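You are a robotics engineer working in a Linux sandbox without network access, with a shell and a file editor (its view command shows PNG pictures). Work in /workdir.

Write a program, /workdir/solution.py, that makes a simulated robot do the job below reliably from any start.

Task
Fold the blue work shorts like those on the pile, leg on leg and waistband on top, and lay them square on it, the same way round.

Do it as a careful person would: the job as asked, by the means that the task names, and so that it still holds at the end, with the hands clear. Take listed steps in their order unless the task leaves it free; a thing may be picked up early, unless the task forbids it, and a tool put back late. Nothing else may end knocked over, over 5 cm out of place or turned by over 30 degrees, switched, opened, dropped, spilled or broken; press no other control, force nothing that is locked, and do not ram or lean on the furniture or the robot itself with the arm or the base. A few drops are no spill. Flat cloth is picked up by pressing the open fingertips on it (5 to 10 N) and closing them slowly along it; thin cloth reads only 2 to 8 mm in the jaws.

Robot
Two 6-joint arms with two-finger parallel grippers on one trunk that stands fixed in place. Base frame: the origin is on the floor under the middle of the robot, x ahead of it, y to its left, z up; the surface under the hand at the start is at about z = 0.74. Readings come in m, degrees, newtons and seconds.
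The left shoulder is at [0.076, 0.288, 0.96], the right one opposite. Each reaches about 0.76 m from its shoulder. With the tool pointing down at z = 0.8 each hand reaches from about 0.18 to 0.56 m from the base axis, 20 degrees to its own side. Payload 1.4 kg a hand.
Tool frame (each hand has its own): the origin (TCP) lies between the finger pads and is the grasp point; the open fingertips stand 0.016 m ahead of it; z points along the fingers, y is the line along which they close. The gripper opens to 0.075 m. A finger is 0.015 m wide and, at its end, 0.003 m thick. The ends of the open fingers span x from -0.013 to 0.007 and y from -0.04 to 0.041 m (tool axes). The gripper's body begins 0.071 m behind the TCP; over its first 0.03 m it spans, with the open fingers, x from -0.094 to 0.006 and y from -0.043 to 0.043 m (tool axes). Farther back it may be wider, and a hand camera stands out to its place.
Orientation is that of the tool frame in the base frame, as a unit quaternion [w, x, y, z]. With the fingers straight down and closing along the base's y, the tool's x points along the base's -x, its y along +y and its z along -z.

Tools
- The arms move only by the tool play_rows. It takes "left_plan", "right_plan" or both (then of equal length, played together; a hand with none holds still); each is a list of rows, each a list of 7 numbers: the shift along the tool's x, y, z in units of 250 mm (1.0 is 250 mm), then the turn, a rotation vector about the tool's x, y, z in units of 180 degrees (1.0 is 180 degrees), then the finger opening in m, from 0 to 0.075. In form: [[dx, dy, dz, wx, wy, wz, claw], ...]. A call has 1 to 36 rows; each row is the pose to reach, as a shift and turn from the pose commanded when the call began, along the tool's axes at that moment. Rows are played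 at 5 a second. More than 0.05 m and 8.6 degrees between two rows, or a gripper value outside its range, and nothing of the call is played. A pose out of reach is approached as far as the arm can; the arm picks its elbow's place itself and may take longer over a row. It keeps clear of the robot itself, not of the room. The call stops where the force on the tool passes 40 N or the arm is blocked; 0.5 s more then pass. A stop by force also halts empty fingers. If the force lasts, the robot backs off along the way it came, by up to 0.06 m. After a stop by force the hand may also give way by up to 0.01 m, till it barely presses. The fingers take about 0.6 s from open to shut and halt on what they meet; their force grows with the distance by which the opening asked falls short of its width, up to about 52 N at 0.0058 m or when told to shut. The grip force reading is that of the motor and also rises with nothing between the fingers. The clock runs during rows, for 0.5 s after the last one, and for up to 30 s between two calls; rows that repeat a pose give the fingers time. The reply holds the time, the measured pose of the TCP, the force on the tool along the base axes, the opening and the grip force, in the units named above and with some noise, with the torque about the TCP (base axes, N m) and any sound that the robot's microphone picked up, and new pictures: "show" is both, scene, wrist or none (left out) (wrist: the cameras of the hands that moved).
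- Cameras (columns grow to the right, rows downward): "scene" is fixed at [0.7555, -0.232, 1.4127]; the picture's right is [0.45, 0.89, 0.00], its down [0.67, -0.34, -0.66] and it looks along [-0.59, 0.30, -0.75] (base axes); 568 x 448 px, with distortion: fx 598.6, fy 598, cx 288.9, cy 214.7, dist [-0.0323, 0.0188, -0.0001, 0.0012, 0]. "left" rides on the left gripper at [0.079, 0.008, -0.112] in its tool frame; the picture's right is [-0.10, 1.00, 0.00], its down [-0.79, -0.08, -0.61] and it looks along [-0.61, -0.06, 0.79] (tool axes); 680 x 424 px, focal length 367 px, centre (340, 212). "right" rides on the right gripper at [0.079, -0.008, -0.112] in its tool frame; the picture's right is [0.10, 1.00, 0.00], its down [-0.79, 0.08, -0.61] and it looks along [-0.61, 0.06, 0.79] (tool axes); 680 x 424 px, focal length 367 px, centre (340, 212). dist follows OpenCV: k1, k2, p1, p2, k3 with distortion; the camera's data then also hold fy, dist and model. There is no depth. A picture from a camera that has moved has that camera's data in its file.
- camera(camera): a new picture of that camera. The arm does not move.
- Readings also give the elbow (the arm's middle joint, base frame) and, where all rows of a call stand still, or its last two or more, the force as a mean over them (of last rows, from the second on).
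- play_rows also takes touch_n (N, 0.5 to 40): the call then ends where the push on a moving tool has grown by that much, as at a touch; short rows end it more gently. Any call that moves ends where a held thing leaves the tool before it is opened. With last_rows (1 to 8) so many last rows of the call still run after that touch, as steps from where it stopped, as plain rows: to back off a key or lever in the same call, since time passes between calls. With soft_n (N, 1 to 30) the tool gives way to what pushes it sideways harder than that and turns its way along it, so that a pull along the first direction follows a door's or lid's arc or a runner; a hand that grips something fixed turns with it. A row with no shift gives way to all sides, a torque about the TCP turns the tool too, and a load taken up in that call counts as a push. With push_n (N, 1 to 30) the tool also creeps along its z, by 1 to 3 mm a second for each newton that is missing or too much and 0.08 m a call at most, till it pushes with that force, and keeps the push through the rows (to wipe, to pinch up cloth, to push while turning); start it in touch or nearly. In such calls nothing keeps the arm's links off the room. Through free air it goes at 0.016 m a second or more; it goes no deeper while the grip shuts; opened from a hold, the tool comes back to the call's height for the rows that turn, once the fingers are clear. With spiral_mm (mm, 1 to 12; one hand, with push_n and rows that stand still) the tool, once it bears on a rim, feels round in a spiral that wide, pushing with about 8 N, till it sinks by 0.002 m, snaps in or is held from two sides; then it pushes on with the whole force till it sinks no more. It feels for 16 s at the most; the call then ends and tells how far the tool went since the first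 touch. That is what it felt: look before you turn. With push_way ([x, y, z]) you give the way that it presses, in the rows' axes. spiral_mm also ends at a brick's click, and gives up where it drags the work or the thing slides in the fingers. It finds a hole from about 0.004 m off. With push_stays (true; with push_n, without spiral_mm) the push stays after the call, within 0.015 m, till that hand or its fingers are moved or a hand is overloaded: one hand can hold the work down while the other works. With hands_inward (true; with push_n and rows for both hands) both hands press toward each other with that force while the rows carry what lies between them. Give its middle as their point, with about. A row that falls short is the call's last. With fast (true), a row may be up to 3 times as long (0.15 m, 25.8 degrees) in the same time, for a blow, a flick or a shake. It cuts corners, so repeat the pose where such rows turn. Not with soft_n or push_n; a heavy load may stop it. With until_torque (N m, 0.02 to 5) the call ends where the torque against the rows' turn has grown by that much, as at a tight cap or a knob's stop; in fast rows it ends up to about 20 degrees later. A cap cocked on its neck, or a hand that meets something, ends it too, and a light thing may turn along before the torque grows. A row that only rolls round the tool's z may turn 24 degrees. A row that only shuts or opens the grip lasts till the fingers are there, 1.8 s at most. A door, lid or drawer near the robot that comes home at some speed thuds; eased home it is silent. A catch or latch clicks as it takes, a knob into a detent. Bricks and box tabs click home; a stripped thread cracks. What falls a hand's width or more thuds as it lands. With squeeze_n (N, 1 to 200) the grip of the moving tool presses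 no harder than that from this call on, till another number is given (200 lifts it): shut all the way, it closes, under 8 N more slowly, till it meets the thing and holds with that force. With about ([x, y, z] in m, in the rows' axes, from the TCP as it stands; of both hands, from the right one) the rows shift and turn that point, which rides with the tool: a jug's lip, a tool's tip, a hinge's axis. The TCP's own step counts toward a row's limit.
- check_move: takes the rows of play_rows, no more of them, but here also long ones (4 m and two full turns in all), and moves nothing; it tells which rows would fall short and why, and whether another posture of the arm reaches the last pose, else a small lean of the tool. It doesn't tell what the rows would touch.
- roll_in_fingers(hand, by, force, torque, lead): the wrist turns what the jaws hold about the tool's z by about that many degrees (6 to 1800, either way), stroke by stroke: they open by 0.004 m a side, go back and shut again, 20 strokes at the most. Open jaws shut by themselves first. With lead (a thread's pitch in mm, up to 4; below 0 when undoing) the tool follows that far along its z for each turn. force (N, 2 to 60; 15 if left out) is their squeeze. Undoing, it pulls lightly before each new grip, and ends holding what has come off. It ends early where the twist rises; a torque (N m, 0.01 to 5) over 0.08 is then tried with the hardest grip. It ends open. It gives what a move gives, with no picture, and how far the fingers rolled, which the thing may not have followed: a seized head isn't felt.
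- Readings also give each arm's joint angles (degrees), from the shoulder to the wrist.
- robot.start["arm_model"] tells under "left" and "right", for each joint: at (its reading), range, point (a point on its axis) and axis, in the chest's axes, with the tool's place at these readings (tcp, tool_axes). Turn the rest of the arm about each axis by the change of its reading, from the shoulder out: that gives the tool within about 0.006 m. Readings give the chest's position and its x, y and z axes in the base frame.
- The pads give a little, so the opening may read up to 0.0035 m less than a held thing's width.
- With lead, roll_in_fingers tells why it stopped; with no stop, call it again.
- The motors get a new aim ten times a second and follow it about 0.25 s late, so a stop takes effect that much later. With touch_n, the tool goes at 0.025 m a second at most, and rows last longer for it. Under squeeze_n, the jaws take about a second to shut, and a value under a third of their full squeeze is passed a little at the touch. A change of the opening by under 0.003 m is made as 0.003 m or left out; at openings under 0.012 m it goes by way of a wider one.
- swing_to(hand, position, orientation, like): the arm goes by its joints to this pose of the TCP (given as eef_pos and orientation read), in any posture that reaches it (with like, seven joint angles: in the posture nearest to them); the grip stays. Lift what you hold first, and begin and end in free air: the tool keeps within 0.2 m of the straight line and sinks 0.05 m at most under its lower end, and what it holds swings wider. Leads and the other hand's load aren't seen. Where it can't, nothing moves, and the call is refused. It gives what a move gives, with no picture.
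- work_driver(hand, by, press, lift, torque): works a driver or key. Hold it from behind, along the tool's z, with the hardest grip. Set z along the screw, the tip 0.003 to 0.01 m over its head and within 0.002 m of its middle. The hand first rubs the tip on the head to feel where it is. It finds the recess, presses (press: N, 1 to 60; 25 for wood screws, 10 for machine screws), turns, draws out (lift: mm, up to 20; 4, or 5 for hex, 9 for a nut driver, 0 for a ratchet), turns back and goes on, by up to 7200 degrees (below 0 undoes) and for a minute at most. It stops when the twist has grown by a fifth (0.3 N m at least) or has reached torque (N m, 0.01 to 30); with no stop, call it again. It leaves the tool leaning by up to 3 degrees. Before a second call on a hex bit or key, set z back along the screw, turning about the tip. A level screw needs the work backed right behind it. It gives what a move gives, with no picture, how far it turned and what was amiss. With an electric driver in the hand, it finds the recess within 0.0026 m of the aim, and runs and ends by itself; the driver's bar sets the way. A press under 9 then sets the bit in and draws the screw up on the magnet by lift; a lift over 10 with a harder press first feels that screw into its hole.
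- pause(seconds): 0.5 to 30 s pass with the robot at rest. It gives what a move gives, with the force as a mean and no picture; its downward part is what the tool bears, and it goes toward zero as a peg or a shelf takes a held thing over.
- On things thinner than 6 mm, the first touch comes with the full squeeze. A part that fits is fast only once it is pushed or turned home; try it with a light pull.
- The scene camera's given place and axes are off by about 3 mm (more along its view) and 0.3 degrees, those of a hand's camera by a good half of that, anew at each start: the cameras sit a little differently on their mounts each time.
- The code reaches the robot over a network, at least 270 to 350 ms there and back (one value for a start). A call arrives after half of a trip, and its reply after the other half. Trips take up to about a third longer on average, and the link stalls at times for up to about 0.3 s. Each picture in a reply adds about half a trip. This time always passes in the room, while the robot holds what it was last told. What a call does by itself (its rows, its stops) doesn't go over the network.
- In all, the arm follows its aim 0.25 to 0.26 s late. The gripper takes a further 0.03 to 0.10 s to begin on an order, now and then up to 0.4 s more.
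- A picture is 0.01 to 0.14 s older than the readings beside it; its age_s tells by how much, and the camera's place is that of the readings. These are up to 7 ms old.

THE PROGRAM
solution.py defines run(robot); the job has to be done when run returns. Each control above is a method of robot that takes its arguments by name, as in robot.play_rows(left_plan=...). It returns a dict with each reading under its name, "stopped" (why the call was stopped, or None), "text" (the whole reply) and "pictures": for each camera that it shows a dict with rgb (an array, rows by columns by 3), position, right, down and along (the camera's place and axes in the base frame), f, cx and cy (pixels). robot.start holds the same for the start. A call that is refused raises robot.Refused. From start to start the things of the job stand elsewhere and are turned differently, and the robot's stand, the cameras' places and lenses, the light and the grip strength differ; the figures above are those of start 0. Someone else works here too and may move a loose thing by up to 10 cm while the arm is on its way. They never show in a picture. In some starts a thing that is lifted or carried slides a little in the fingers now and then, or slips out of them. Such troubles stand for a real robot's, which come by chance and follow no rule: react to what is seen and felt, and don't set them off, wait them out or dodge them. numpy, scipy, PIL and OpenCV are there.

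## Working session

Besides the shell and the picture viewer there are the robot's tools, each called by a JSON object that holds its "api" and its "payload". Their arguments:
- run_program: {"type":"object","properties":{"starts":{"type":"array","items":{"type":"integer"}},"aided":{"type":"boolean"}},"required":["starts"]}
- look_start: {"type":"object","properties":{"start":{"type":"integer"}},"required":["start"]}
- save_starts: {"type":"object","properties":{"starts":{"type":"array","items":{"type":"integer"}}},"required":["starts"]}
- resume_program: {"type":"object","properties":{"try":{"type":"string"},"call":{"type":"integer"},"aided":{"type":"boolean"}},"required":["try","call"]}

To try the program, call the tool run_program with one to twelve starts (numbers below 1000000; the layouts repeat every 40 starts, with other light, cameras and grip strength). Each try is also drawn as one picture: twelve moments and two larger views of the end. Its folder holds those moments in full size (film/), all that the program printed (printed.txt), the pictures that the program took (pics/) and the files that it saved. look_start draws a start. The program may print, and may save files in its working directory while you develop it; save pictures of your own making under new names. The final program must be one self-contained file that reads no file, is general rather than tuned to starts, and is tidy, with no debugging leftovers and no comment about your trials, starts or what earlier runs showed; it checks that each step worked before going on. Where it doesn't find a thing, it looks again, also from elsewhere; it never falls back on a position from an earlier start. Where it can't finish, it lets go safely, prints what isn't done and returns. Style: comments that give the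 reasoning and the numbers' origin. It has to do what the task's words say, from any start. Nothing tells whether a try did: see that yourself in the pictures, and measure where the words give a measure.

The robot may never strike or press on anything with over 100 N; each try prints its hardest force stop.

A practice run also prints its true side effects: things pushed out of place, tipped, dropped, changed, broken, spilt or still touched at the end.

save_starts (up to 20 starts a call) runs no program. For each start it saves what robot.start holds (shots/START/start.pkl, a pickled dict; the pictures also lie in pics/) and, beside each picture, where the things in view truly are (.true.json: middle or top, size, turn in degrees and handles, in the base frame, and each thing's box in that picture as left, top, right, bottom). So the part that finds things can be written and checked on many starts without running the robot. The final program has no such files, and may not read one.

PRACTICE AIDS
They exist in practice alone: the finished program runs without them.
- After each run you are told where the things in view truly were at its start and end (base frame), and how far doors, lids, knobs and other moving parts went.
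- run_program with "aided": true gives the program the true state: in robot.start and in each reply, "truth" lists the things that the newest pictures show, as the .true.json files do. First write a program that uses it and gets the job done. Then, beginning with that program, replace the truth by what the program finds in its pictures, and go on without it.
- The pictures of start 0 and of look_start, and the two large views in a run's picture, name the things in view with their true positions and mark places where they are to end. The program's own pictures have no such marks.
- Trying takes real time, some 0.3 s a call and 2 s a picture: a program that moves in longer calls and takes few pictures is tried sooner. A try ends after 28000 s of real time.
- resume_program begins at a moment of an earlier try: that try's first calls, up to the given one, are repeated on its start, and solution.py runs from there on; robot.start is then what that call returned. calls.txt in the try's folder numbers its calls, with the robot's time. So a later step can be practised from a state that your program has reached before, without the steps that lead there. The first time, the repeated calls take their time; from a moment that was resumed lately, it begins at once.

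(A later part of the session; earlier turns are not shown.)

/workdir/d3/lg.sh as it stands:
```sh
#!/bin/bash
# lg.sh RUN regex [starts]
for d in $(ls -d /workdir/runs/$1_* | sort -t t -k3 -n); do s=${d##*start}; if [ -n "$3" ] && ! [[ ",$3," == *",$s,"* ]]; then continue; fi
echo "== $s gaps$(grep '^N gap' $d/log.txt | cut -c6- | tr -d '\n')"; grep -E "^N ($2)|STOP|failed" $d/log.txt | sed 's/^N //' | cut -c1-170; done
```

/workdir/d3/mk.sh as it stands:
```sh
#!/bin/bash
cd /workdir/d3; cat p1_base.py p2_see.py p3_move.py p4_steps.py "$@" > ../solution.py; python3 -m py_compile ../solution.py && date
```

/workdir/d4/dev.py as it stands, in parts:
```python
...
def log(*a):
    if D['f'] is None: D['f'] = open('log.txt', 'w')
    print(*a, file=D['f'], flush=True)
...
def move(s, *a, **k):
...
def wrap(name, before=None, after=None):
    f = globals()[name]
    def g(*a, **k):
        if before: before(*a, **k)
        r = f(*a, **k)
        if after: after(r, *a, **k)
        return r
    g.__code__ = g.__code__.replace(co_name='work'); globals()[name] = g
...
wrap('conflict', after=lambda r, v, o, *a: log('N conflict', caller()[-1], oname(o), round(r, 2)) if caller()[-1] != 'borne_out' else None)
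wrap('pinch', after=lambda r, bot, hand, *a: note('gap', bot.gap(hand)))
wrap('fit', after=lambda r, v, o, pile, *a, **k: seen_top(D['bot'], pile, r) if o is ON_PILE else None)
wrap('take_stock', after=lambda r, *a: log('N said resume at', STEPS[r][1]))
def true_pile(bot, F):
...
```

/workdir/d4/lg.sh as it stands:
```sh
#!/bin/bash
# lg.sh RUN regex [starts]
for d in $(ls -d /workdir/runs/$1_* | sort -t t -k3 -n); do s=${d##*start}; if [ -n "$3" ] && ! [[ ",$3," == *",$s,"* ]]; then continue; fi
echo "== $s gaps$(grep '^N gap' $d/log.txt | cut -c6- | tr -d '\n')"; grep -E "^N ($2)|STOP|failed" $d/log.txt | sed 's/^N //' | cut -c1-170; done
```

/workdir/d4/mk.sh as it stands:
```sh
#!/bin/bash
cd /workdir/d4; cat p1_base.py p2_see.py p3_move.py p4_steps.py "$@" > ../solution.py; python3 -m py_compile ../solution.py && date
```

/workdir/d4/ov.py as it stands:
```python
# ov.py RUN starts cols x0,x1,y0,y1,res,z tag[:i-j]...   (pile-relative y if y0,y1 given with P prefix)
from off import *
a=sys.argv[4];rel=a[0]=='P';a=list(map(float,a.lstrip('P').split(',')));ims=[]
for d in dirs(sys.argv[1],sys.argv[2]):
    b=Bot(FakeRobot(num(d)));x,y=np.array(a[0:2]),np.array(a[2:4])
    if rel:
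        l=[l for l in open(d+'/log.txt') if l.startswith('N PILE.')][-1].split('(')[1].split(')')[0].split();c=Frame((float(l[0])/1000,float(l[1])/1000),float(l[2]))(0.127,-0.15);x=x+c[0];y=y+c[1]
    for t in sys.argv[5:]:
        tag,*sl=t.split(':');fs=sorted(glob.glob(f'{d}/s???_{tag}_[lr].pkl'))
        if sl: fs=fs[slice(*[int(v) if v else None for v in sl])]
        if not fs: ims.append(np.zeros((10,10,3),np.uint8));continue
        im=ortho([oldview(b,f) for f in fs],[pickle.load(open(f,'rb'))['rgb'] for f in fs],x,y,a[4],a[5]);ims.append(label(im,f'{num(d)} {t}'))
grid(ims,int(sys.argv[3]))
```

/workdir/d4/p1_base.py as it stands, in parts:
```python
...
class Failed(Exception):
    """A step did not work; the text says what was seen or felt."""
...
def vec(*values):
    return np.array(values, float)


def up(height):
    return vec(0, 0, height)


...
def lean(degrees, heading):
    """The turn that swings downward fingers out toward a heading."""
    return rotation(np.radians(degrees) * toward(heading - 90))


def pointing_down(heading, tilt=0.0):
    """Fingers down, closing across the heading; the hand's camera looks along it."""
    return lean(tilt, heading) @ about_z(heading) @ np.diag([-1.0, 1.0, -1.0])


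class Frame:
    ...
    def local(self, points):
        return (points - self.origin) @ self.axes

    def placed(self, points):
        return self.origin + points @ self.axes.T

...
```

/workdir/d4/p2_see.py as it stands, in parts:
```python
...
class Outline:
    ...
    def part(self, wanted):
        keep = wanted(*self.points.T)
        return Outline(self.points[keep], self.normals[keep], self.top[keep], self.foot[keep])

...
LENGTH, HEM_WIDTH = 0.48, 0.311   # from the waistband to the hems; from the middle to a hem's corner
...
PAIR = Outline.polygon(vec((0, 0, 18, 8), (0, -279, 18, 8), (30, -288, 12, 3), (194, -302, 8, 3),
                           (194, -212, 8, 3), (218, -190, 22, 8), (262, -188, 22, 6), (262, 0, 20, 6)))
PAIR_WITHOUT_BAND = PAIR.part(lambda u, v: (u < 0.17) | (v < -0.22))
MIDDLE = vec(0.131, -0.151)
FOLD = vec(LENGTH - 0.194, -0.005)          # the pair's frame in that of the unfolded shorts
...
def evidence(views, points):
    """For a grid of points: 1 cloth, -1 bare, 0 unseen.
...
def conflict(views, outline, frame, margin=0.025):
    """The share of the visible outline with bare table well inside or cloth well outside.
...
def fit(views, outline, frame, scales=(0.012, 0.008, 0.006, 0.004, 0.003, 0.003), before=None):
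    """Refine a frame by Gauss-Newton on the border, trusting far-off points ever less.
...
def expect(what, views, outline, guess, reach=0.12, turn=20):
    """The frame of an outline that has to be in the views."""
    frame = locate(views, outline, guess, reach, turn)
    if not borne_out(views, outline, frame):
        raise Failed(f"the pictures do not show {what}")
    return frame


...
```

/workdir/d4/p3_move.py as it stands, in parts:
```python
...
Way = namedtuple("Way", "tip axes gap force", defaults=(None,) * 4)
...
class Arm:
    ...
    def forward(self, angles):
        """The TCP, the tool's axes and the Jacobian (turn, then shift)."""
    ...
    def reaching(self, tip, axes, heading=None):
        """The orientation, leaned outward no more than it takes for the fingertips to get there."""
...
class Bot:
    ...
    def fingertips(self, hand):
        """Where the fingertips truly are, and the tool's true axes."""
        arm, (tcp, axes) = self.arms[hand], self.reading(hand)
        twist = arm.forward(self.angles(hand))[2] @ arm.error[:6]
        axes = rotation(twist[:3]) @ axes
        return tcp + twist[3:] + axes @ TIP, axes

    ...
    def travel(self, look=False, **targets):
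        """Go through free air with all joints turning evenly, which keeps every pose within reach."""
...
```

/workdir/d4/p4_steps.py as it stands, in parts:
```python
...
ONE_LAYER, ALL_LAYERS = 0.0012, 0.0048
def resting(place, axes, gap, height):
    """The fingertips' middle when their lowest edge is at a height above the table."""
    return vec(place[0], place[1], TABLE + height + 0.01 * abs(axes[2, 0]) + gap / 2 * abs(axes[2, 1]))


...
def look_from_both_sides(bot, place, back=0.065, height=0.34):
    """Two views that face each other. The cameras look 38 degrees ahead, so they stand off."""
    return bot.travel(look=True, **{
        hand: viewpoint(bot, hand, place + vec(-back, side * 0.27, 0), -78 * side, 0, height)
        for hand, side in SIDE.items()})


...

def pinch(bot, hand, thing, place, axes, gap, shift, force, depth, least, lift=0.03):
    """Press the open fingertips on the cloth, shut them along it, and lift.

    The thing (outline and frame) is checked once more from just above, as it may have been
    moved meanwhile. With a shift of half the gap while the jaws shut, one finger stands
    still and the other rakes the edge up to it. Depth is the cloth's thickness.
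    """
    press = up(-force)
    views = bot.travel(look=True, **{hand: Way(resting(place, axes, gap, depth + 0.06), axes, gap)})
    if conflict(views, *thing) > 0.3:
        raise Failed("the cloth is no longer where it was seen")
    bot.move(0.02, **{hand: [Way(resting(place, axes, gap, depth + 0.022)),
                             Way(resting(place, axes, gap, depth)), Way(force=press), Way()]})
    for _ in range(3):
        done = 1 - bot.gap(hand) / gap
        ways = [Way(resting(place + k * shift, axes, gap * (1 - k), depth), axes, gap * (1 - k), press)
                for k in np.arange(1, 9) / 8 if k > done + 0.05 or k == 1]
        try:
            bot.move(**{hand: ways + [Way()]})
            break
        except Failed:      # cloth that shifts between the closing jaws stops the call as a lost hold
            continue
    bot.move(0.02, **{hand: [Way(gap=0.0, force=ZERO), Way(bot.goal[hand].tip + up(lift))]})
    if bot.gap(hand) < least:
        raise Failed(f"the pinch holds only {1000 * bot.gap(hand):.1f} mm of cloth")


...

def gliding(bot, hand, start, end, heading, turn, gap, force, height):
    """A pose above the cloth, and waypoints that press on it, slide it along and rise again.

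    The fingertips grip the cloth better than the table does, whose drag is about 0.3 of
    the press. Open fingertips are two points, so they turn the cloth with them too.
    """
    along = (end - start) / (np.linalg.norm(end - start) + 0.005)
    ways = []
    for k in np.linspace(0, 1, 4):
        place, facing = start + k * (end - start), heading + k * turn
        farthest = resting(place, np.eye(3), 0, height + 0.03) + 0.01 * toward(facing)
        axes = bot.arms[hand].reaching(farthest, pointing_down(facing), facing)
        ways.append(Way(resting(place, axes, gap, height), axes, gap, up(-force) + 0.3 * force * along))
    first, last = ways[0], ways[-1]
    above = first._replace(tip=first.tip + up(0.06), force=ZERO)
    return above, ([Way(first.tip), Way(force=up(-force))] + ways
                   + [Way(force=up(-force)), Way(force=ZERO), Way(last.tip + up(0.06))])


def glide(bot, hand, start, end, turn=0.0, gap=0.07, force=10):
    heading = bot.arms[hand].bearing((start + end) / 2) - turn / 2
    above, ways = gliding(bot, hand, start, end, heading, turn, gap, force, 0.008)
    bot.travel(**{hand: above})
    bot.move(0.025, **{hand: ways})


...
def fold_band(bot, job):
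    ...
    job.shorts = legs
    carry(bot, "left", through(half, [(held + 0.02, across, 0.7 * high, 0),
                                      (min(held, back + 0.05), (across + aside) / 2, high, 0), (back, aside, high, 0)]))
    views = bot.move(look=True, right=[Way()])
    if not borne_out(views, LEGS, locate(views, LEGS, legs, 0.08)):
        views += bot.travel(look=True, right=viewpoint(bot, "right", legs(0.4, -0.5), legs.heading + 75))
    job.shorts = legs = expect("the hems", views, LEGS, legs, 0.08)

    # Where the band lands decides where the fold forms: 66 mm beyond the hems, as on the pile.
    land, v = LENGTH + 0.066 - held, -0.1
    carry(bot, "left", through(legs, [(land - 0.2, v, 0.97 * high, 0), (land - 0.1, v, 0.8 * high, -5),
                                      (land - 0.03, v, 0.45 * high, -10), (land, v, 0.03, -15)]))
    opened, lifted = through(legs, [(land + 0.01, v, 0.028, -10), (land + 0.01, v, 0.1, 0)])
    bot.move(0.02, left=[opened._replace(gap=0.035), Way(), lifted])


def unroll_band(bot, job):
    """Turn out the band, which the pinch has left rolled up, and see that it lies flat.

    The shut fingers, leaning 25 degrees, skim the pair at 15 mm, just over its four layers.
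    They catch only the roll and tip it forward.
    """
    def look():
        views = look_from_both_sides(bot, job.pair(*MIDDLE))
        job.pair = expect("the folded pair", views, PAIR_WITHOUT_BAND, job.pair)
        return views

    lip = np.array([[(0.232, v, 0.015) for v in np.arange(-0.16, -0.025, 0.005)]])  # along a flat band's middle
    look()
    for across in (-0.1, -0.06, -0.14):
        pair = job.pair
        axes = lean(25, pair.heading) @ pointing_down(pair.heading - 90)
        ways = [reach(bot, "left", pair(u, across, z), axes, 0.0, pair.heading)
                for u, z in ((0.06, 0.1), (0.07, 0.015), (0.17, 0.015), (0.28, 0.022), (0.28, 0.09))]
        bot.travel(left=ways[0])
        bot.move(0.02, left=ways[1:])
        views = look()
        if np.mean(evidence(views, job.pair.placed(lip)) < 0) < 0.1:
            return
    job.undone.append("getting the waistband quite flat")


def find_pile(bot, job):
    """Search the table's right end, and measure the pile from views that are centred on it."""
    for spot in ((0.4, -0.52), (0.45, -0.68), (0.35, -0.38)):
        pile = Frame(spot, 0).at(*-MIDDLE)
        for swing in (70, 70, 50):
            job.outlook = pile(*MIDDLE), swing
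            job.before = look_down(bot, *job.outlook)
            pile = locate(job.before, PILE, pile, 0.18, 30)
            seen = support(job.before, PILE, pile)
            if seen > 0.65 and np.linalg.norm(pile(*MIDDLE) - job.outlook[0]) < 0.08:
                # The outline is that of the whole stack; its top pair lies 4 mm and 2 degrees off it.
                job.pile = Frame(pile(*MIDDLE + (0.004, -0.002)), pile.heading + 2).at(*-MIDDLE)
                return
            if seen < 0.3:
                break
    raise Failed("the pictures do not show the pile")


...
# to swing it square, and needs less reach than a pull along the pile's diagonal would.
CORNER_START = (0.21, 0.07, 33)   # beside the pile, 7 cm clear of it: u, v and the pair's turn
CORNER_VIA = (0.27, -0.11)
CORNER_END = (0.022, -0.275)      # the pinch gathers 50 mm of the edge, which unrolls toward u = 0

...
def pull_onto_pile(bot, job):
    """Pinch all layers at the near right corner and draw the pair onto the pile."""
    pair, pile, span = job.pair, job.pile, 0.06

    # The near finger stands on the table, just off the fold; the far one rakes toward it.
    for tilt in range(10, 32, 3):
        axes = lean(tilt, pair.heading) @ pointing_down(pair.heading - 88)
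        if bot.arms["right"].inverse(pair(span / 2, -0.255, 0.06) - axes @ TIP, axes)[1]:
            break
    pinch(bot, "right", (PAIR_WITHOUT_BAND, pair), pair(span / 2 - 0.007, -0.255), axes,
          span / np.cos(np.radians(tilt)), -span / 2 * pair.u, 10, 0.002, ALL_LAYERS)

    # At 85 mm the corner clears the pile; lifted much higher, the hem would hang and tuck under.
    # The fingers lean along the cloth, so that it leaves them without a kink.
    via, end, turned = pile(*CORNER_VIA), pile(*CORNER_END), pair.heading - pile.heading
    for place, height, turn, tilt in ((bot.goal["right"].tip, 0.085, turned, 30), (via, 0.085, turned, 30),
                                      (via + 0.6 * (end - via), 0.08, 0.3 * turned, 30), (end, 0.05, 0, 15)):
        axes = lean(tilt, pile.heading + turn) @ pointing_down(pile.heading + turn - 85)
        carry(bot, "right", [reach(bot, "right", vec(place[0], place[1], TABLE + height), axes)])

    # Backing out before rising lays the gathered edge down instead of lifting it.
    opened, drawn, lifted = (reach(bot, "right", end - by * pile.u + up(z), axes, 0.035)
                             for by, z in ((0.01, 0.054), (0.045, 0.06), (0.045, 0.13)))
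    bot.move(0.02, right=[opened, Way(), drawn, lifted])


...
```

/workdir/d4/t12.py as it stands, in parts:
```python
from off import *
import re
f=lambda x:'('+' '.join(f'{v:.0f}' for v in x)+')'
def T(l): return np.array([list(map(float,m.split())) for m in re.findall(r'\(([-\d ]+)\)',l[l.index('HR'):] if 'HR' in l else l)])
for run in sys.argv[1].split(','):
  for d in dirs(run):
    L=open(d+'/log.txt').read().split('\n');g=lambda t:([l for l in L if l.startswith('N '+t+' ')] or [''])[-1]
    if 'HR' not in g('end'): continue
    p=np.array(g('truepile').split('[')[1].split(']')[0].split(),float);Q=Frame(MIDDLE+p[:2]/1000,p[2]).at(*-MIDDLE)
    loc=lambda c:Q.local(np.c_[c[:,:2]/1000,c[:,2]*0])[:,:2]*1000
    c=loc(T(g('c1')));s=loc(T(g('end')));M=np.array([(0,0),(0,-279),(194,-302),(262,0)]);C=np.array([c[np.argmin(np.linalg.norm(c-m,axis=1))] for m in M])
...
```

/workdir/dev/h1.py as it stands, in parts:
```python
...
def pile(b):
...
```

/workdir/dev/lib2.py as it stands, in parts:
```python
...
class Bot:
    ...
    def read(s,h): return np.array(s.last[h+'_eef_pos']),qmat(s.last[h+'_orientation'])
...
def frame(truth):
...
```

```bash
cd /workdir/d4; cp p4_steps.py /tmp/p4_old.py; python3 - <<'EOF'
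import re
s=open('p4_steps.py').read()
s=s.replace('''def pinch(bot, hand, thing, place, axes, gap, shift, force, depth, least, lift=0.03):
    """Press the open fingertips on the cloth, shut them along it, and lift.

    The thing (outline and frame) is checked once more from just above, as it may have been
    moved meanwhile. With a shift of half the gap while the jaws shut, one finger stands
    still and the other rakes the edge up to it. Depth is the cloth's thickness.
    """
    press = up(-force)
    views = bot.travel(look=True, **{hand: Way(resting(place, axes, gap, depth + 0.06), axes, gap)})
    if conflict(views, *thing) > 0.3:
        raise Failed("the cloth is no longer where it was seen")
''','''def pinch(bot, hand, thing, place, axes, gap, shift, force, depth, least, lift=0.03, edge=None):
    """Press the open fingertips on the cloth, shut them along it, and lift.

    The thing (outline and frame) is checked once more from just above, as it may have been
    moved meanwhile; where millimetres count, the place follows an edge as seen from there.
    With a shift of half the gap while the jaws shut, one finger stands still and the other
    rakes the edge up to it. Depth is the cloth's thickness.
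    """
    press, (outline, frame) = up(-force), thing
    views = bot.travel(look=True, **{hand: Way(resting(place, axes, gap, depth + 0.06), axes, gap)})
    if conflict(views, outline, frame) > 0.3:
        raise Failed("the cloth is no longer where it was seen")
    if edge:
        place = fit(views, edge, frame).placed(frame.local(place))
''')
s=s.replace('''def gliding(bot''','''def rehearse(bot, hand, ways, clearance):
    """Go through waypoints in the air above them; gives them raised by what the arm fell short.

    Weight and friction leave the fingertips up to 15 mm low, depending on the robot, the
    posture and the way in which each joint turns. The same move shows the same error.
    """
    raised = []
    for tip, axes, gap, _ in ways:
        bot.move(0.02, **{hand: [Way(tip + up(clearance), axes, gap), Way()]})
        raised.append(Way(tip + up(tip[2] + clearance - bot.fingertips(hand)[0][2]), axes, gap))
    return raised


def gliding(bot''')
a=s.index('def unroll_band');b=s.index('def find_pile')
s=s[:a]+'''def unroll_band(bot, job):
    """Turn out the band, which the pinch has left rolled up, and see that it lies flat.

    The shut fingers, leaning 25 degrees, skim the pair at 15 mm, just over its four layers.
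    They catch only the roll, which is up to 65 mm high, and tip it forward.
    """
    def look():
        views = look_from_both_sides(bot, job.pair(*MIDDLE))
        job.pair = expect("the folded pair", views, PAIR_WITHOUT_BAND, job.pair)
        return views

    lip = np.array([[(0.232, v, 0.015) for v in np.arange(-0.16, -0.025, 0.005)]])  # along a flat band's middle
    look()
    home, spare, over = job.pair, 0.0, 0.065
    for across in (-0.1, -0.06, -0.14):
        pair = job.pair
        axes = lean(25, pair.heading) @ pointing_down(pair.heading - 90)
        ways = []
        for u, z in ((0.07, 0.016), (0.17, 0.015), (0.28, 0.019)):
            tip = pair(u, across, z + spare)
            ways.append(Way(tip, bot.arms["left"].reaching(tip + up(over + 0.015), axes, pair.heading), 0.0))
        above = ways[0]._replace(tip=pair(0.06, across, 0.13))
        bot.travel(left=above)
        ways = rehearse(bot, "left", ways, over)
        bot.move(left=[above])
        bot.move(0.02, left=ways + [Way(ways[-1].tip + up(over))])
        views = look()
        flat = np.mean(evidence(views, job.pair.placed(lip)) < 0) < 0.1
        if np.linalg.norm(job.pair.origin - home.origin) > 0.04:    # the fingers dragged it along
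            start, turn = job.pair(0.06, -0.15), home.heading - job.pair.heading
            job.pair, spare = home, spare + 0.005
            glide(bot, "left", start, home(0.06, -0.15), turn)
            look()
        if flat:
            return
    job.undone.append("getting the waistband quite flat")


'''+s[b:]
s=s.replace('''    # Where the band lands decides where the fold forms: 66 mm beyond the hems, as on the pile.
    land, v = LENGTH + 0.066 - held, -0.1''','''    # Where the band lands decides where the fold forms: 68 mm beyond the hems, as on the pile.
    land, v = LENGTH + 0.068 - held, -0.1''')
s=s.replace('''    # The near finger stands on the table, just off the fold; the far one rakes toward it.''','''    # The near finger stands on the table, 10 mm off the fold; the far one rakes toward it.''')
s=s.replace('''pair(span / 2 - 0.007, -0.255), axes,
          span / np.cos(np.radians(tilt)), -span / 2 * pair.u, 10, 0.002, ALL_LAYERS)''','''pair(span / 2 - 0.01, -0.251), axes,
          span / np.cos(np.radians(tilt)), -span / 2 * pair.u, 10, 0.002, ALL_LAYERS, edge=NEAR_CORNER)''')
s=s.replace("CORNER_START = (0.21, 0.07, 33)","CORNER_START = (0.21, 0.07, 36)").replace("CORNER_VIA = (0.27, -0.11)","CORNER_VIA = (0.27, -0.105)").replace("CORNER_END = (0.022, -0.275)","CORNER_END = (0.021, -0.271)")
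open('p4_steps.py','w').write(s)
s=open('p2_see.py').read()
s=s.replace('''MIDDLE = vec(0.131''','''NEAR_CORNER = PAIR.part(lambda u, v: (u < 0.12) & (v < -0.15))
MIDDLE = vec(0.131''')
open('p2_see.py','w').write(s)
s=open('dev.py').read()
s=s.replace("wrap('take_stock'","wrap('rehearse', after=lambda r, bot, hand, ways, c: log('N sag', *[round(1000 * (a.tip[2] - b.tip[2]), 1) for a, b in zip(r, ways)]))\nwrap('take_stock'")
s=s.replace("wrap('pinch', after=lambda r, bot, hand, *a:","wrap('pinch', after=lambda r, bot, hand, *a, **k:")
open('dev.py','w').write(s)
EOF
cat dry.py | head -60; ./mk.sh dev.py
```

```text
# kinematic dry run: perfect arm, locate() returns its guess
import inspect,sys,pickle,os,numpy as np
os.makedirs('/tmp/dry',exist_ok=True);os.chdir('/tmp/dry')
exec(open('/workdir/dev/piles.txt').read())
src=open('/workdir/solution.py').read()
for k in map(int,sys.argv[1].split(',')):
    G={};exec(src,G);st=pickle.load(open(f'/workdir/shots/{k}/start.pkl','rb'));Rot=G['Rotation']
    class R:
        start=st
        class Refused(Exception): pass
        def __init__(s):
            s.arm={h:G['Arm'](st['arm_model'][h],np.array(st['chest position'])) for h in G['HANDS']};s.r=dict(st);s.q={h:s.arm[h].at.copy() for h in s.arm};s.pose={}
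            for h in s.arm: w,x,y,z=st[h+'_orientation'];s.pose[h]=(np.array(st[h+'_eef_pos']),Rot.from_quat([x,y,z,w]).as_matrix())
        def play_rows(s,show=None,**k):
            r=s.r=dict(s.r)
            for h in s.arm:
                if h+'_plan' not in k: continue
                rows=np.array(k[h+'_plan']);p0,R0=s.pose[h];pp,RR=p0,R0;bad=[];zs=[p0[2]];assert 1<=len(rows)<=36 and rows[:,6].min()>=0 and rows[:,6].max()<=0.075
                for row in rows:
                    p=p0+R0@row[:3]*0.25;Q=R0@G['rotation'](row[3:6]*np.pi);d=np.linalg.norm(p-pp);a=np.degrees(np.linalg.norm(G['rotation_vector'](RR.T@Q)))
                    if d>0.05 or a>8.6: print(' ROW too long',round(d,3),round(a,1),r['clock'],p.round(3),np.degrees(s.q[h]).round(),[f.function for f in inspect.stack()[1:9]])
                    q,ok=s.arm[h].inverse(p,Q,s.q[h]);s.q[h]=q;pp,RR=p,Q;e=np.linalg.norm(s.arm[h].forward(q)[0]-p)
                    lim=np.degrees(np.minimum(q-s.arm[h].least,s.arm[h].most-q))
                    if not ok and (e>0.009 or lim[5]<0.1): bad.append((round(e,3),p.round(2).tolist(),np.degrees(q).round().tolist()))
                    zs.append(p[2])
                who=[f.function for f in inspect.stack()[1:9] if f.function not in('move','run','<module>')]
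                if bad: print(' noreach',h,len(bad),max(bad),who)
                if 'travel' in who and min(zs)<min(zs[0],zs[-1])-0.01 and min(zs)<0.85: print(' dips',np.round([zs[0],min(zs),zs[-1]],3),who)
                s.pose[h]=(p,Q);x,y,z,w=Rot.from_matrix(Q).as_quat();r[h+'_eef_pos']=p;r[h+'_orientation']=[w,x,y,z];r[h+'_finger_gap']=max(row[6],0.008 if p[2]<0.99 and row[6]==0 and any(f.function in('pinch','carry') for f in inspect.stack()[1:6]) else 0);r[h+'_joint angles']=np.degrees(np.insert(q,2,0))
            r['clock']+=len(rows)/5+0.9;return r
    rob=R();b=G['Bot'](rob);V=[G['View'](st['pictures'][c]) for c in ('left','right','scene')];flat=G['search'](V,G['FLAT'],G['Frame']((0.22,0),0),0.24,30,0.03);flat=G['Frame'](flat.origin,4)
    G['Bot'].view=lambda s,c:None;G['search']=lambda *a:flat;G['calibrate']=lambda v,f:(f,{h:np.zeros(12) for h in G['HANDS']});G['support']=lambda *a:1.0;G['conflict']=lambda *a:0;G['evidence']=lambda *a:np.ones(3)
    x,y,a={**PILES,17:(0.381,-0.518,-84),25:(0.454,-0.515,-112),22:(0.382,-0.611,-76),15:(0.397,-0.581,-72),19:(0.475,-0.62,-109),18:(0.405,-0.541,-76)}.get(k,(0.4,-0.5,-90));PF=G['Frame']((x,y),a+90).at(-0.131,0.158);G['locate']=lambda v,o,g,*a,**k:PF if inspect.stack()[1].function=='find_pile' else g;G['fit']=lambda v,o,g,*a:g
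    print('start',k);G['run'](rob);print('  clock',round(rob.r['clock']),np.round(G.get('LEANS',0)))
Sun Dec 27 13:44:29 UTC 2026
```

```bash
cd /workdir/d4; ./mk.sh; python3 dry.py 0,19,11,25 2>&1 | cut -c1-220; ./mk.sh dev.py
```

```text
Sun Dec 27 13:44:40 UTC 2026
start 0
The shorts are folded and lie square on the pile.
  clock 193 0
start 19
The shorts are folded and lie square on the pile.
  clock 202 0
start 11
The shorts are folded and lie square on the pile.
  clock 192 0
start 25
The shorts are folded and lie square on the pile.
  clock 193 0
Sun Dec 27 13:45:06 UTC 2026
```

{"api": "run_program", "payload": {"starts": [59,72,74,79,17,26,28,29,30,31,32,33], "aided": true}}

```text
start 59: the program ran to its end; ended at 218 s after 68 calls; force stops 0; side effects: none; picture: runs/020_start59/film.png
truly, at the start (base frame, m): blue work shorts middle [0.476, -0.1, 0.743], its own corners (two of the hem, then the upper outer ends) [[0.735, -0.4, 0.746], [0.691, 0.233, 0.746], [0.221, 0.081, 0.747], [0.249, -0.311, 0.751]], the middle of its top edge [0.235, -0.117, 0.742], 100% lying open
truly, at the end (base frame, m): blue work shorts middle [0.467, -0.598, 0.782], its own corners (two of the hem, then the upper outer ends) [[0.508, -0.782, 0.764], [0.497, -0.776, 0.787], [0.605, -0.666, 0.779], [0.579, -0.695, 0.785]], the middle of its top edge [0.634, -0.523, 0.8], 30% lying open; folded blue shorts middle [0.466, -0.62, 0.764], turned -109.0 degrees; folded blue shorts middle [0.458, -0.604, 0.748], turned -112.0 degrees
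The shorts are folded and lie square on the pile.

start 72: the program ran to its end; ended at 218 s after 71 calls; force stops 0; side effects: none; picture: runs/020_start72/film.png
truly, at the start (base frame, m): blue work shorts middle [0.426, 0.1, 0.743], its own corners (two of the hem, then the upper outer ends) [[0.685, -0.2, 0.746], [0.641, 0.433, 0.746], [0.171, 0.281, 0.747], [0.199, -0.111, 0.751]], the middle of its top edge [0.185, 0.083, 0.742], 100% lying open; folded blue shorts middle [0.403, -0.397, 0.764], turned -91.0 degrees; folded blue shorts middle [0.383, -0.397, 0.748], turned -94.0 degrees
truly, at the end (base frame, m): blue work shorts middle [0.391, -0.389, 0.782], its own corners (two of the hem, then the upper outer ends) [[0.483, -0.553, 0.766], [0.469, -0.563, 0.783], [0.534, -0.442, 0.777], [0.507, -0.454, 0.809]], the middle of its top edge [0.535, -0.281, 0.8], 30% lying open; folded blue shorts middle [0.403, -0.397, 0.764], turned -91.0 degrees; folded blue shorts middle [0.383, -0.397, 0.748], turned -94.0 degrees
The shorts are folded and lie square on the pile.

start 74: the program ran to its end; ended at 210 s after 66 calls; force stops 0; side effects: none; picture: runs/020_start74/film.png
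truly, at the start (base frame, m): blue work shorts middle [0.426, 0.05, 0.743], its own corners (two of the hem, then the upper outer ends) [[0.685, -0.25, 0.746], [0.641, 0.383, 0.746], [0.171, 0.231, 0.747], [0.199, -0.161, 0.751]], the middle of its top edge [0.185, 0.033, 0.742], 100% lying open; folded blue shorts middle [0.425, -0.456, 0.764], turned -86.0 degrees; folded blue shorts middle [0.406, -0.457, 0.748], turned -88.0 degrees
truly, at the end (base frame, m): blue work shorts middle [0.414, -0.451, 0.782], its own corners (two of the hem, then the upper outer ends) [[0.512, -0.615, 0.765], [0.504, -0.613, 0.789], [0.564, -0.475, 0.781], [0.547, -0.507, 0.794]], the middle of its top edge [0.548, -0.326, 0.799], 30% lying open; folded blue shorts middle [0.425, -0.456, 0.764], turned -86.0 degrees; folded blue shorts middle [0.406, -0.457, 0.748], turned -88.0 degrees
The shorts are folded and lie square on the pile.

start 79: the program ran to its end; ended at 226 s after 71 calls; force stops 0; side effects: none; picture: runs/020_start79/film.png
truly, at the start (base frame, m): blue work shorts middle [0.476, 0.1, 0.743], its own corners (two of the hem, then the upper outer ends) [[0.735, -0.2, 0.746], [0.691, 0.433, 0.746], [0.221, 0.281, 0.747], [0.249, -0.111, 0.751]], the middle of its top edge [0.235, 0.083, 0.742], 100% lying open; folded blue shorts middle [0.434, -0.422, 0.764], turned -80.0 degrees; folded blue shorts middle [0.416, -0.421, 0.748], turned -83.0 degrees
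truly, at the end (base frame, m): blue work shorts middle [0.423, -0.416, 0.782], its own corners (two of the hem, then the upper outer ends) [[0.547, -0.558, 0.761], [0.529, -0.567, 0.793], [0.573, -0.428, 0.778], [0.557, -0.464, 0.785]], the middle of its top edge [0.543, -0.288, 0.801], 30% lying open; folded blue shorts middle [0.434, -0.422, 0.764], turned -80.0 degrees; folded blue shorts middle [0.416, -0.421, 0.748], turned -83.0 degrees
The shorts are folded and lie square on the pile.

start 17: the program ran to its end; ended at 209 s after 66 calls; force stops 0; side effects: none; picture: runs/020_start17/film.png
truly, at the start (base frame, m): blue work shorts middle [0.426, 0.0, 0.743], its own corners (two of the hem, then the upper outer ends) [[0.685, -0.3, 0.746], [0.641, 0.333, 0.746], [0.171, 0.181, 0.747], [0.199, -0.211, 0.751]], the middle of its top edge [0.185, -0.017, 0.742], 100% lying open
truly, at the end (base frame, m): blue work shorts middle [0.369, -0.506, 0.782], its own corners (two of the hem, then the upper outer ends) [[0.482, -0.661, 0.764], [0.466, -0.658, 0.793], [0.517, -0.525, 0.78], [0.503, -0.559, 0.786]], the middle of its top edge [0.497, -0.38, 0.798], 30% lying open; folded blue shorts middle [0.381, -0.518, 0.764], turned -84.0 degrees; folded blue shorts middle [0.363, -0.518, 0.748], turned -86.0 degrees
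The shorts are folded and lie square on the pile.

start 26: the program ran to its end; ended at 200 s after 66 calls; force stops 0; side effects: none; picture: runs/020_start26/film.png
truly, at the start (base frame, m): blue work shorts middle [0.426, 0.0, 0.743], its own corners (two of the hem, then the upper outer ends) [[0.685, -0.3, 0.746], [0.641, 0.333, 0.746], [0.171, 0.181, 0.747], [0.199, -0.211, 0.751]], the middle of its top edge [0.185, -0.017, 0.742], 100% lying open; folded blue shorts middle [0.401, -0.494, 0.764], turned -97.0 degrees; folded blue shorts middle [0.383, -0.486, 0.748], turned -99.0 degrees
truly, at the end (base frame, m): blue work shorts middle [0.39, -0.482, 0.782], its own corners (two of the hem, then the upper outer ends) [[0.451, -0.66, 0.773], [0.446, -0.658, 0.79], [0.531, -0.545, 0.776], [0.513, -0.557, 0.803]], the middle of its top edge [0.549, -0.38, 0.801], 30% lying open; folded blue shorts middle [0.401, -0.494, 0.764], turned -97.0 degrees; folded blue shorts middle [0.383, -0.486, 0.748], turned -99.0 degrees
The shorts are folded and lie square on the pile.

start 28: the program ran to its end; ended at 208 s after 66 calls; force stops 0; side effects: none; picture: runs/020_start28/film.png
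truly, at the start (base frame, m): blue work shorts middle [0.476, -0.05, 0.743], its own corners (two of the hem, then the upper outer ends) [[0.735, -0.35, 0.746], [0.691, 0.283, 0.746], [0.221, 0.131, 0.747], [0.249, -0.261, 0.751]], the middle of its top edge [0.235, -0.067, 0.742], 100% lying open
truly, at the end (base frame, m): blue work shorts middle [0.428, -0.556, 0.782], its own corners (two of the hem, then the upper outer ends) [[0.497, -0.727, 0.774], [0.487, -0.73, 0.79], [0.579, -0.605, 0.776], [0.558, -0.62, 0.803]], the middle of its top edge [0.582, -0.44, 0.801], 31% lying open; folded blue shorts middle [0.436, -0.575, 0.764], turned -91.0 degrees; folded blue shorts middle [0.416, -0.574, 0.748], turned -94.0 degrees
The shorts are folded and lie square on the pile.

start 29: the program ran to its end; ended at 201 s after 67 calls; force stops 0; side effects: none; picture: runs/020_start29/film.png
truly, at the start (base frame, m): blue work shorts middle [0.476, -0.05, 0.743], its own corners (two of the hem, then the upper outer ends) [[0.735, -0.35, 0.746], [0.691, 0.283, 0.746], [0.221, 0.131, 0.747], [0.249, -0.261, 0.751]], the middle of its top edge [0.235, -0.067, 0.742], 100% lying open; folded blue shorts middle [0.417, -0.55, 0.764], turned -81.0 degrees; folded blue shorts middle [0.4, -0.549, 0.748], turned -84.0 degrees
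truly, at the end (base frame, m): blue work shorts middle [0.408, -0.539, 0.782], its own corners (two of the hem, then the upper outer ends) [[0.515, -0.695, 0.77], [0.511, -0.695, 0.788], [0.559, -0.564, 0.775], [0.549, -0.584, 0.79]], the middle of its top edge [0.535, -0.4, 0.8], 30% lying open; folded blue shorts middle [0.417, -0.55, 0.764], turned -81.0 degrees; folded blue shorts middle [0.4, -0.549, 0.748], turned -84.0 degrees
The shorts are folded and lie square on the pile.

start 30: the program ran to its end; ended at 229 s after 76 calls; force stops 0; side effects: none; picture: runs/020_start30/film.png
truly, at the start (base frame, m): blue work shorts middle [0.426, 0.0, 0.743], its own corners (two of the hem, then the upper outer ends) [[0.685, -0.3, 0.746], [0.641, 0.333, 0.746], [0.171, 0.181, 0.747], [0.199, -0.211, 0.751]], the middle of its top edge [0.185, -0.017, 0.742], 100% lying open; folded blue shorts middle [0.401, -0.491, 0.764], turned -96.0 degrees; folded blue shorts middle [0.382, -0.483, 0.748], turned -98.0 degrees
truly, at the end (base frame, m): blue work shorts middle [0.383, -0.475, 0.782], its own corners (two of the hem, then the upper outer ends) [[0.457, -0.65, 0.773], [0.451, -0.643, 0.793], [0.53, -0.523, 0.776], [0.507, -0.552, 0.785]], the middle of its top edge [0.533, -0.37, 0.802], 30% lying open; folded blue shorts middle [0.401, -0.491, 0.764], turned -96.0 degrees; folded blue shorts middle [0.382, -0.483, 0.748], turned -98.0 degrees
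The shorts are folded and lie square on the pile.

start 31: the program ran to its end; ended at 211 s after 66 calls; force stops 0; side effects: none; picture: runs/020_start31/film.png
truly, at the start (base frame, m): blue work shorts middle [0.426, -0.05, 0.743], its own corners (two of the hem, then the upper outer ends) [[0.685, -0.35, 0.746], [0.641, 0.283, 0.746], [0.171, 0.131, 0.747], [0.199, -0.261, 0.751]], the middle of its top edge [0.185, -0.067, 0.742], 100% lying open; folded blue shorts middle [0.366, -0.589, 0.764], turned -93.0 degrees; folded blue shorts middle [0.345, -0.587, 0.748], turned -95.0 degrees
truly, at the end (base frame, m): blue work shorts middle [0.368, -0.575, 0.781], its own corners (two of the hem, then the upper outer ends) [[0.434, -0.753, 0.769], [0.423, -0.748, 0.791], [0.521, -0.62, 0.769], [0.499, -0.649, 0.778]], the middle of its top edge [0.524, -0.468, 0.8], 31% lying open; folded blue shorts middle [0.365, -0.59, 0.764], turned -93.0 degrees; folded blue shorts middle [0.345, -0.587, 0.748], turned -95.0 degrees
The shorts are folded and lie square on the pile.

start 32: the program ran to its end; ended at 212 s after 68 calls; force stops 0; side effects: none; picture: runs/020_start32/film.png
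truly, at the start (base frame, m): blue work shorts middle [0.426, 0.1, 0.743], its own corners (two of the hem, then the upper outer ends) [[0.685, -0.2, 0.746], [0.641, 0.433, 0.746], [0.171, 0.281, 0.747], [0.199, -0.111, 0.751]], the middle of its top edge [0.185, 0.083, 0.742], 100% lying open; folded blue shorts middle [0.403, -0.397, 0.764], turned -91.0 degrees; folded blue shorts middle [0.383, -0.397, 0.748], turned -94.0 degrees
truly, at the end (base frame, m): blue work shorts middle [0.39, -0.392, 0.782], its own corners (two of the hem, then the upper outer ends) [[0.475, -0.561, 0.767], [0.461, -0.558, 0.791], [0.534, -0.444, 0.779], [0.509, -0.459, 0.807]], the middle of its top edge [0.539, -0.285, 0.8], 30% lying open; folded blue shorts middle [0.403, -0.397, 0.764], turned -91.0 degrees; folded blue shorts middle [0.383, -0.397, 0.748], turned -94.0 degrees
The shorts are folded and lie square on the pile.

start 33: the program ran to its end; ended at 218 s after 68 calls; force stops 0; side effects: none; picture: runs/020_start33/film.png
truly, at the start (base frame, m): blue work shorts middle [0.426, 0.0, 0.743], its own corners (two of the hem, then the upper outer ends) [[0.685, -0.3, 0.746], [0.641, 0.333, 0.746], [0.171, 0.181, 0.747], [0.199, -0.211, 0.751]], the middle of its top edge [0.185, -0.017, 0.742], 100% lying open; folded blue shorts middle [0.336, -0.47, 0.764], turned -88.0 degrees; folded blue shorts middle [0.317, -0.472, 0.748], turned -91.0 degrees
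truly, at the end (base frame, m): blue work shorts middle [0.325, -0.455, 0.782], its own corners (two of the hem, then the upper outer ends) [[0.416, -0.621, 0.77], [0.402, -0.614, 0.792], [0.478, -0.484, 0.78], [0.459, -0.523, 0.78]], the middle of its top edge [0.468, -0.34, 0.801], 31% lying open; folded blue shorts middle [0.336, -0.47, 0.764], turned -88.0 degrees; folded blue shorts middle [0.317, -0.472, 0.748], turned -91.0 degrees
The shorts are folded and lie square on the pile.
```

```bash
cd /workdir/d4; python3 sm.py 020 gt | cut -c1-200; python3 t12.py 020; ./lg.sh 020 "sag|PAIR_WITHOUT_BAND.unroll" | sed 's/HR.*WL/WL/; s/PAIR_WITHOUT_BAND.unroll_band//' | cut -c1-120; python3 ov.py 020 all 4 P-0.22,0.22,-0.23,0.23,0.0012,0.045 checkresult
```

```text
17 gaps 7.6 3.2 7.6 6.8 stops 0 [204. 68.] 35.1 [ 5 -7 1 6] t [ 8 -5 1]
      N said The shorts are folded and lie square on the pile.
26 gaps 4.1 3.7 7.5 7.5 stops 0 [209. 70.] 36.0 [ 4 -9 0 9] t [ 4 -6 -1]
      N said The shorts are folded and lie square on the pile.
28 gaps 4.5 3.6 8.4 6.2 stops 0 [215. 71.] 36.4 [ 6 -7 -1 8] t [ 7 3 -3]
      N said The shorts are folded and lie square on the pile.
29 gaps 4.5 3.5 8.3 7.4 stops 1 [203. 68.] 34.8 [ 11 -13 1 11] t [ 8 -6 -2]
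      N said The shorts are folded and lie square on the pile.
30 gaps 3.9 3.4 7.6 8.5 stops 0 [208. 67.] 35.3 [ 0 -3 3 8] t [-4 -4 2]
      N said The shorts are folded and lie square on the pile.
31 gaps 7.9 2.9 9.0 7.6 stops 0 [207. 72.] 36.4 [ 16 -13 -1 18] t [17 -3 -2]
      N said The shorts are folded and lie square on the pile.
32 gaps 4.8 2.7 8.7 7.2 stops 0 [197. 73.] 33.2 [ 1 -12 1 11] t [ 7 -11 -3]
      N said The shorts are folded and lie square on the pile.
33 gaps 7.1 4.6 9.2 7.4 stops 0 [201. 73.] 34.5 [ 8 -6 0 8] t [ 5 -2 -1]
      N said The shorts are folded and lie square on the pile.
59 gaps 6.4 2.8 7.6 6.2 stops 0 [214. 73.] 38.4 [14 4 5 17] t [10 2 5]
      N said The shorts are folded and lie square on the pile.
72 gaps 4.3 2.2 9.6 6.2 stops 0 [199. 71.] 32.6 [ 7 -15 5 10] t [ 9 -7 -1]
      N said The shorts are folded and lie square on the pile.
74 gaps 7.1 3.2 7.6 7.8 stops 0 [203. 71.] 34.9 [ 7 -10 2 9] t [ 6 -12 -1]
      N said The shorts are folded and lie square on the pile.
79 gaps 7.4 2.2 9.6 7.0 stops 0 [196. 70.] 33.0 [ 9 -5 4 11] t [12 -9 0]
      N said The shorts are folded and lie square on the pile.
020 17  h 1.2 (4 -4) (5 -5) (23 -2) (3 -9) N (-1 -26) near 0 left -1 right 1
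020 26  h -1.2 (5 -1) (0 0) (7 -8) (4 -15) N (2 -20) near -1 left -3 right -2
020 28  h -3.3 (14 9) (-0 13) (0 0) (17 -8) N (13 -14) near -3 left -4 right -4
020 29  h -1.8 (10 1) (1 1) (11 -8) (13 -15) N (9 -21) near -2 left -3 right -2
020 30  h 1.5 (-12 -5) (-6 -6) (9 -1) (-8 -6) N (-13 -17) near 1 left -0 right 2
020 31  h -2.0 (17 3) (10 2) (15 -8) (26 -7) N (22 -21) near -1 left -2 right -3
020 32  h -2.5 (13 -2) (-3 -1) (12 -11) (7 -28) N (3 -37) near -3 left -6 right -2
020 33  h -0.7 (0 1) (-1 3) (12 -3) (9 -9) N (5 -26) near -0 left -2 right -1
020 59  h 4.8 (-2 -13) (13 -6) (29 11) (-1 11) N (-4 -4) near 3 left 5 right 5
020 72  h -1.1 (12 -2) (2 1) (19 -3) (4 -24) N (-1 -33) near -2 left -5 right -0
020 74  h -0.6 (7 -8) (1 -9) (13 -14) (5 -17) N (1 -30) near -1 left -2 right -1
020 79  h 0.1 (12 -7) (6 -6) (25 -3) (6 -22) N (-1 -38) near -1 left -3 right 2
== 17 gaps 7.6 3.2 7.6 6.8
 (356 194 -0.0) 0.86 0.0 WL(170 -157 45) WR(150 -174 30) N(124 -24 27) top 53
sag -2.6 -1.9 -2.6
 (371 198 -1.9) 0.95 0.0 WL(268 -156 10) WR(258 -178 31) N(262 -1 28) top 41
== 26 gaps 4.1 3.7 7.5 7.5
 (350 196 -0.9) 1.0 0.0 WL(170 -157 55) WR(152 -170 29) N(132 -6 48) top 58
sag -2.9 -1.8 -2.3
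 (352 196 -0.8) 1.0 0.0 WL(270 -163 6) WR(260 -166 36) N(263 13 25) top 44
== 28 gaps 4.5 3.6 8.4 6.2
 (345 194 2.7) 0.95 0.0 WL(163 -162 56) WR(143 -169 25) N(123 -2 35) top 56
sag -4.5 -2.6 -2.9
 (346 193 2.6) 0.97 0.0 WL(274 -166 7) WR(261 -165 41) N(266 12 25) top 45
== 29 gaps 4.5 3.5 8.3 7.4
STOP fold_leg/pinch a move was stopped: stopped in row 6 (left hand): the held thing left the tool; the commanded pose i
 (355 189 -0.8) 1.0 0.0 WL(170 -163 58) WR(143 -175 30) N(126 -11 38) top 58
sag 0.8 3.1 2.9
 (356 189 -1.0) 1.0 0.0 WL(268 -168 4) WR(262 -177 29) N(261 5 27) top 39
== 30 gaps 3.9 3.4 7.6 8.5
 (345 193 0.1) 0.95 0.0 WL(165 -156 56) WR(147 -178 30) N(121 -12 36) top 56
sag -3.4 -1.7 -0.8
 (515 239 -22.6) 0.76 0.0 WL(171 -159 58) WR(149 -182 31) N(122 -15 37) top 58
 (367 188 -1.0) 0.92 0.0 WL(171 -157 58) WR(148 -178 31) N(122 -12 36) top 58
sag -2.8 -1.0 -1.9
 (366 188 -0.6) 0.97 0.0 WL(268 -162 5) WR(254 -182 27) N(258 4 28) top 34
== 31 gaps 7.9 2.9 9.0 7.6
 (346 198 2.2) 0.97 0.0 WL(166 -160 51) WR(154 -181 26) N(123 -10 32) top 51
sag -3.0 -2.0 -3.4
 (349 198 1.8) 0.97 0.0 WL(284 -157 2) WR(274 -173 21) N(267 12 28) top 32
== 32 gaps 4.8 2.7 8.7 7.2
 (351 204 0.0) 0.89 0.0 WL(151 -165 46) WR(136 -173 27) N(109 -33 39) top 61
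sag -4.3 -1.8 -4.3
 (366 208 -2.1) 0.95 0.0 WL(260 -166 10) WR(243 -170 41) N(252 3 25) top 44
== 33 gaps 7.1 4.6 9.2 7.4
 (339 192 2.6) 1.0 0.0 WL(161 -164 38) WR(149 -183 26) N(114 -14 33) top 51
sag -3.9 -2.0 -3.6
 (344 192 2.1) 0.95 0.0 WL(270 -155 10) WR(263 -179 20) N(263 6 28) top 31
== 59 gaps 6.4 2.8 7.6 6.2
 (347 182 5.8) 0.97 0.0 WL(168 -154 53) WR(151 -169 34) N(120 -24 27) top 55
sag -3.2 -1.9 -2.9
 (365 191 3.0) 0.95 0.0 WL(270 -154 8) WR(260 -178 28) N(262 3 28) top 40
== 72 gaps 4.3 2.2 9.6 6.2
 (354 195 -0.8) 0.84 0.0 WL(159 -170 53) WR(140 -166 26) N(107 -34 33) top 56
sag -5.3 -2.2 -8.8
 (458 226 -15.3) 1.0 0.0 WL(260 -167 6) WR(242 -168 39) N(245 5 25) top 45
 (374 198 -2.9) 0.86 0.0 WL(260 -165 6) WR(242 -167 40) N(245 6 26) top 45
== 74 gaps 7.1 3.2 7.6 7.8
 (352 190 0.9) 1.0 0.0 WL(172 -162 48) WR(152 -171 31) N(120 -41 44) top 64
sag -2.8 -1.9 -2.1
 (361 192 -0.7) 0.97 0.0 WL(271 -155 10) WR(260 -173 35) N(262 6 26) top 42
== 79 gaps 7.4 2.2 9.6 7.0
 (349 202 -1.7) 0.89 0.0 WL(266 -153 8) WR(250 -175 31) N(247 0 31) top 36
sag -1.2 -1.9 -3.4
 (426 219 -8.0) 0.95 0.0 WL(262 -152 6) WR(252 -176 24) N(246 4 28) top 36
 (370 206 -3.2) 0.92 0.0 WL(265 -153 6) WR(254 -176 26) N(248 1 29) top 36
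```

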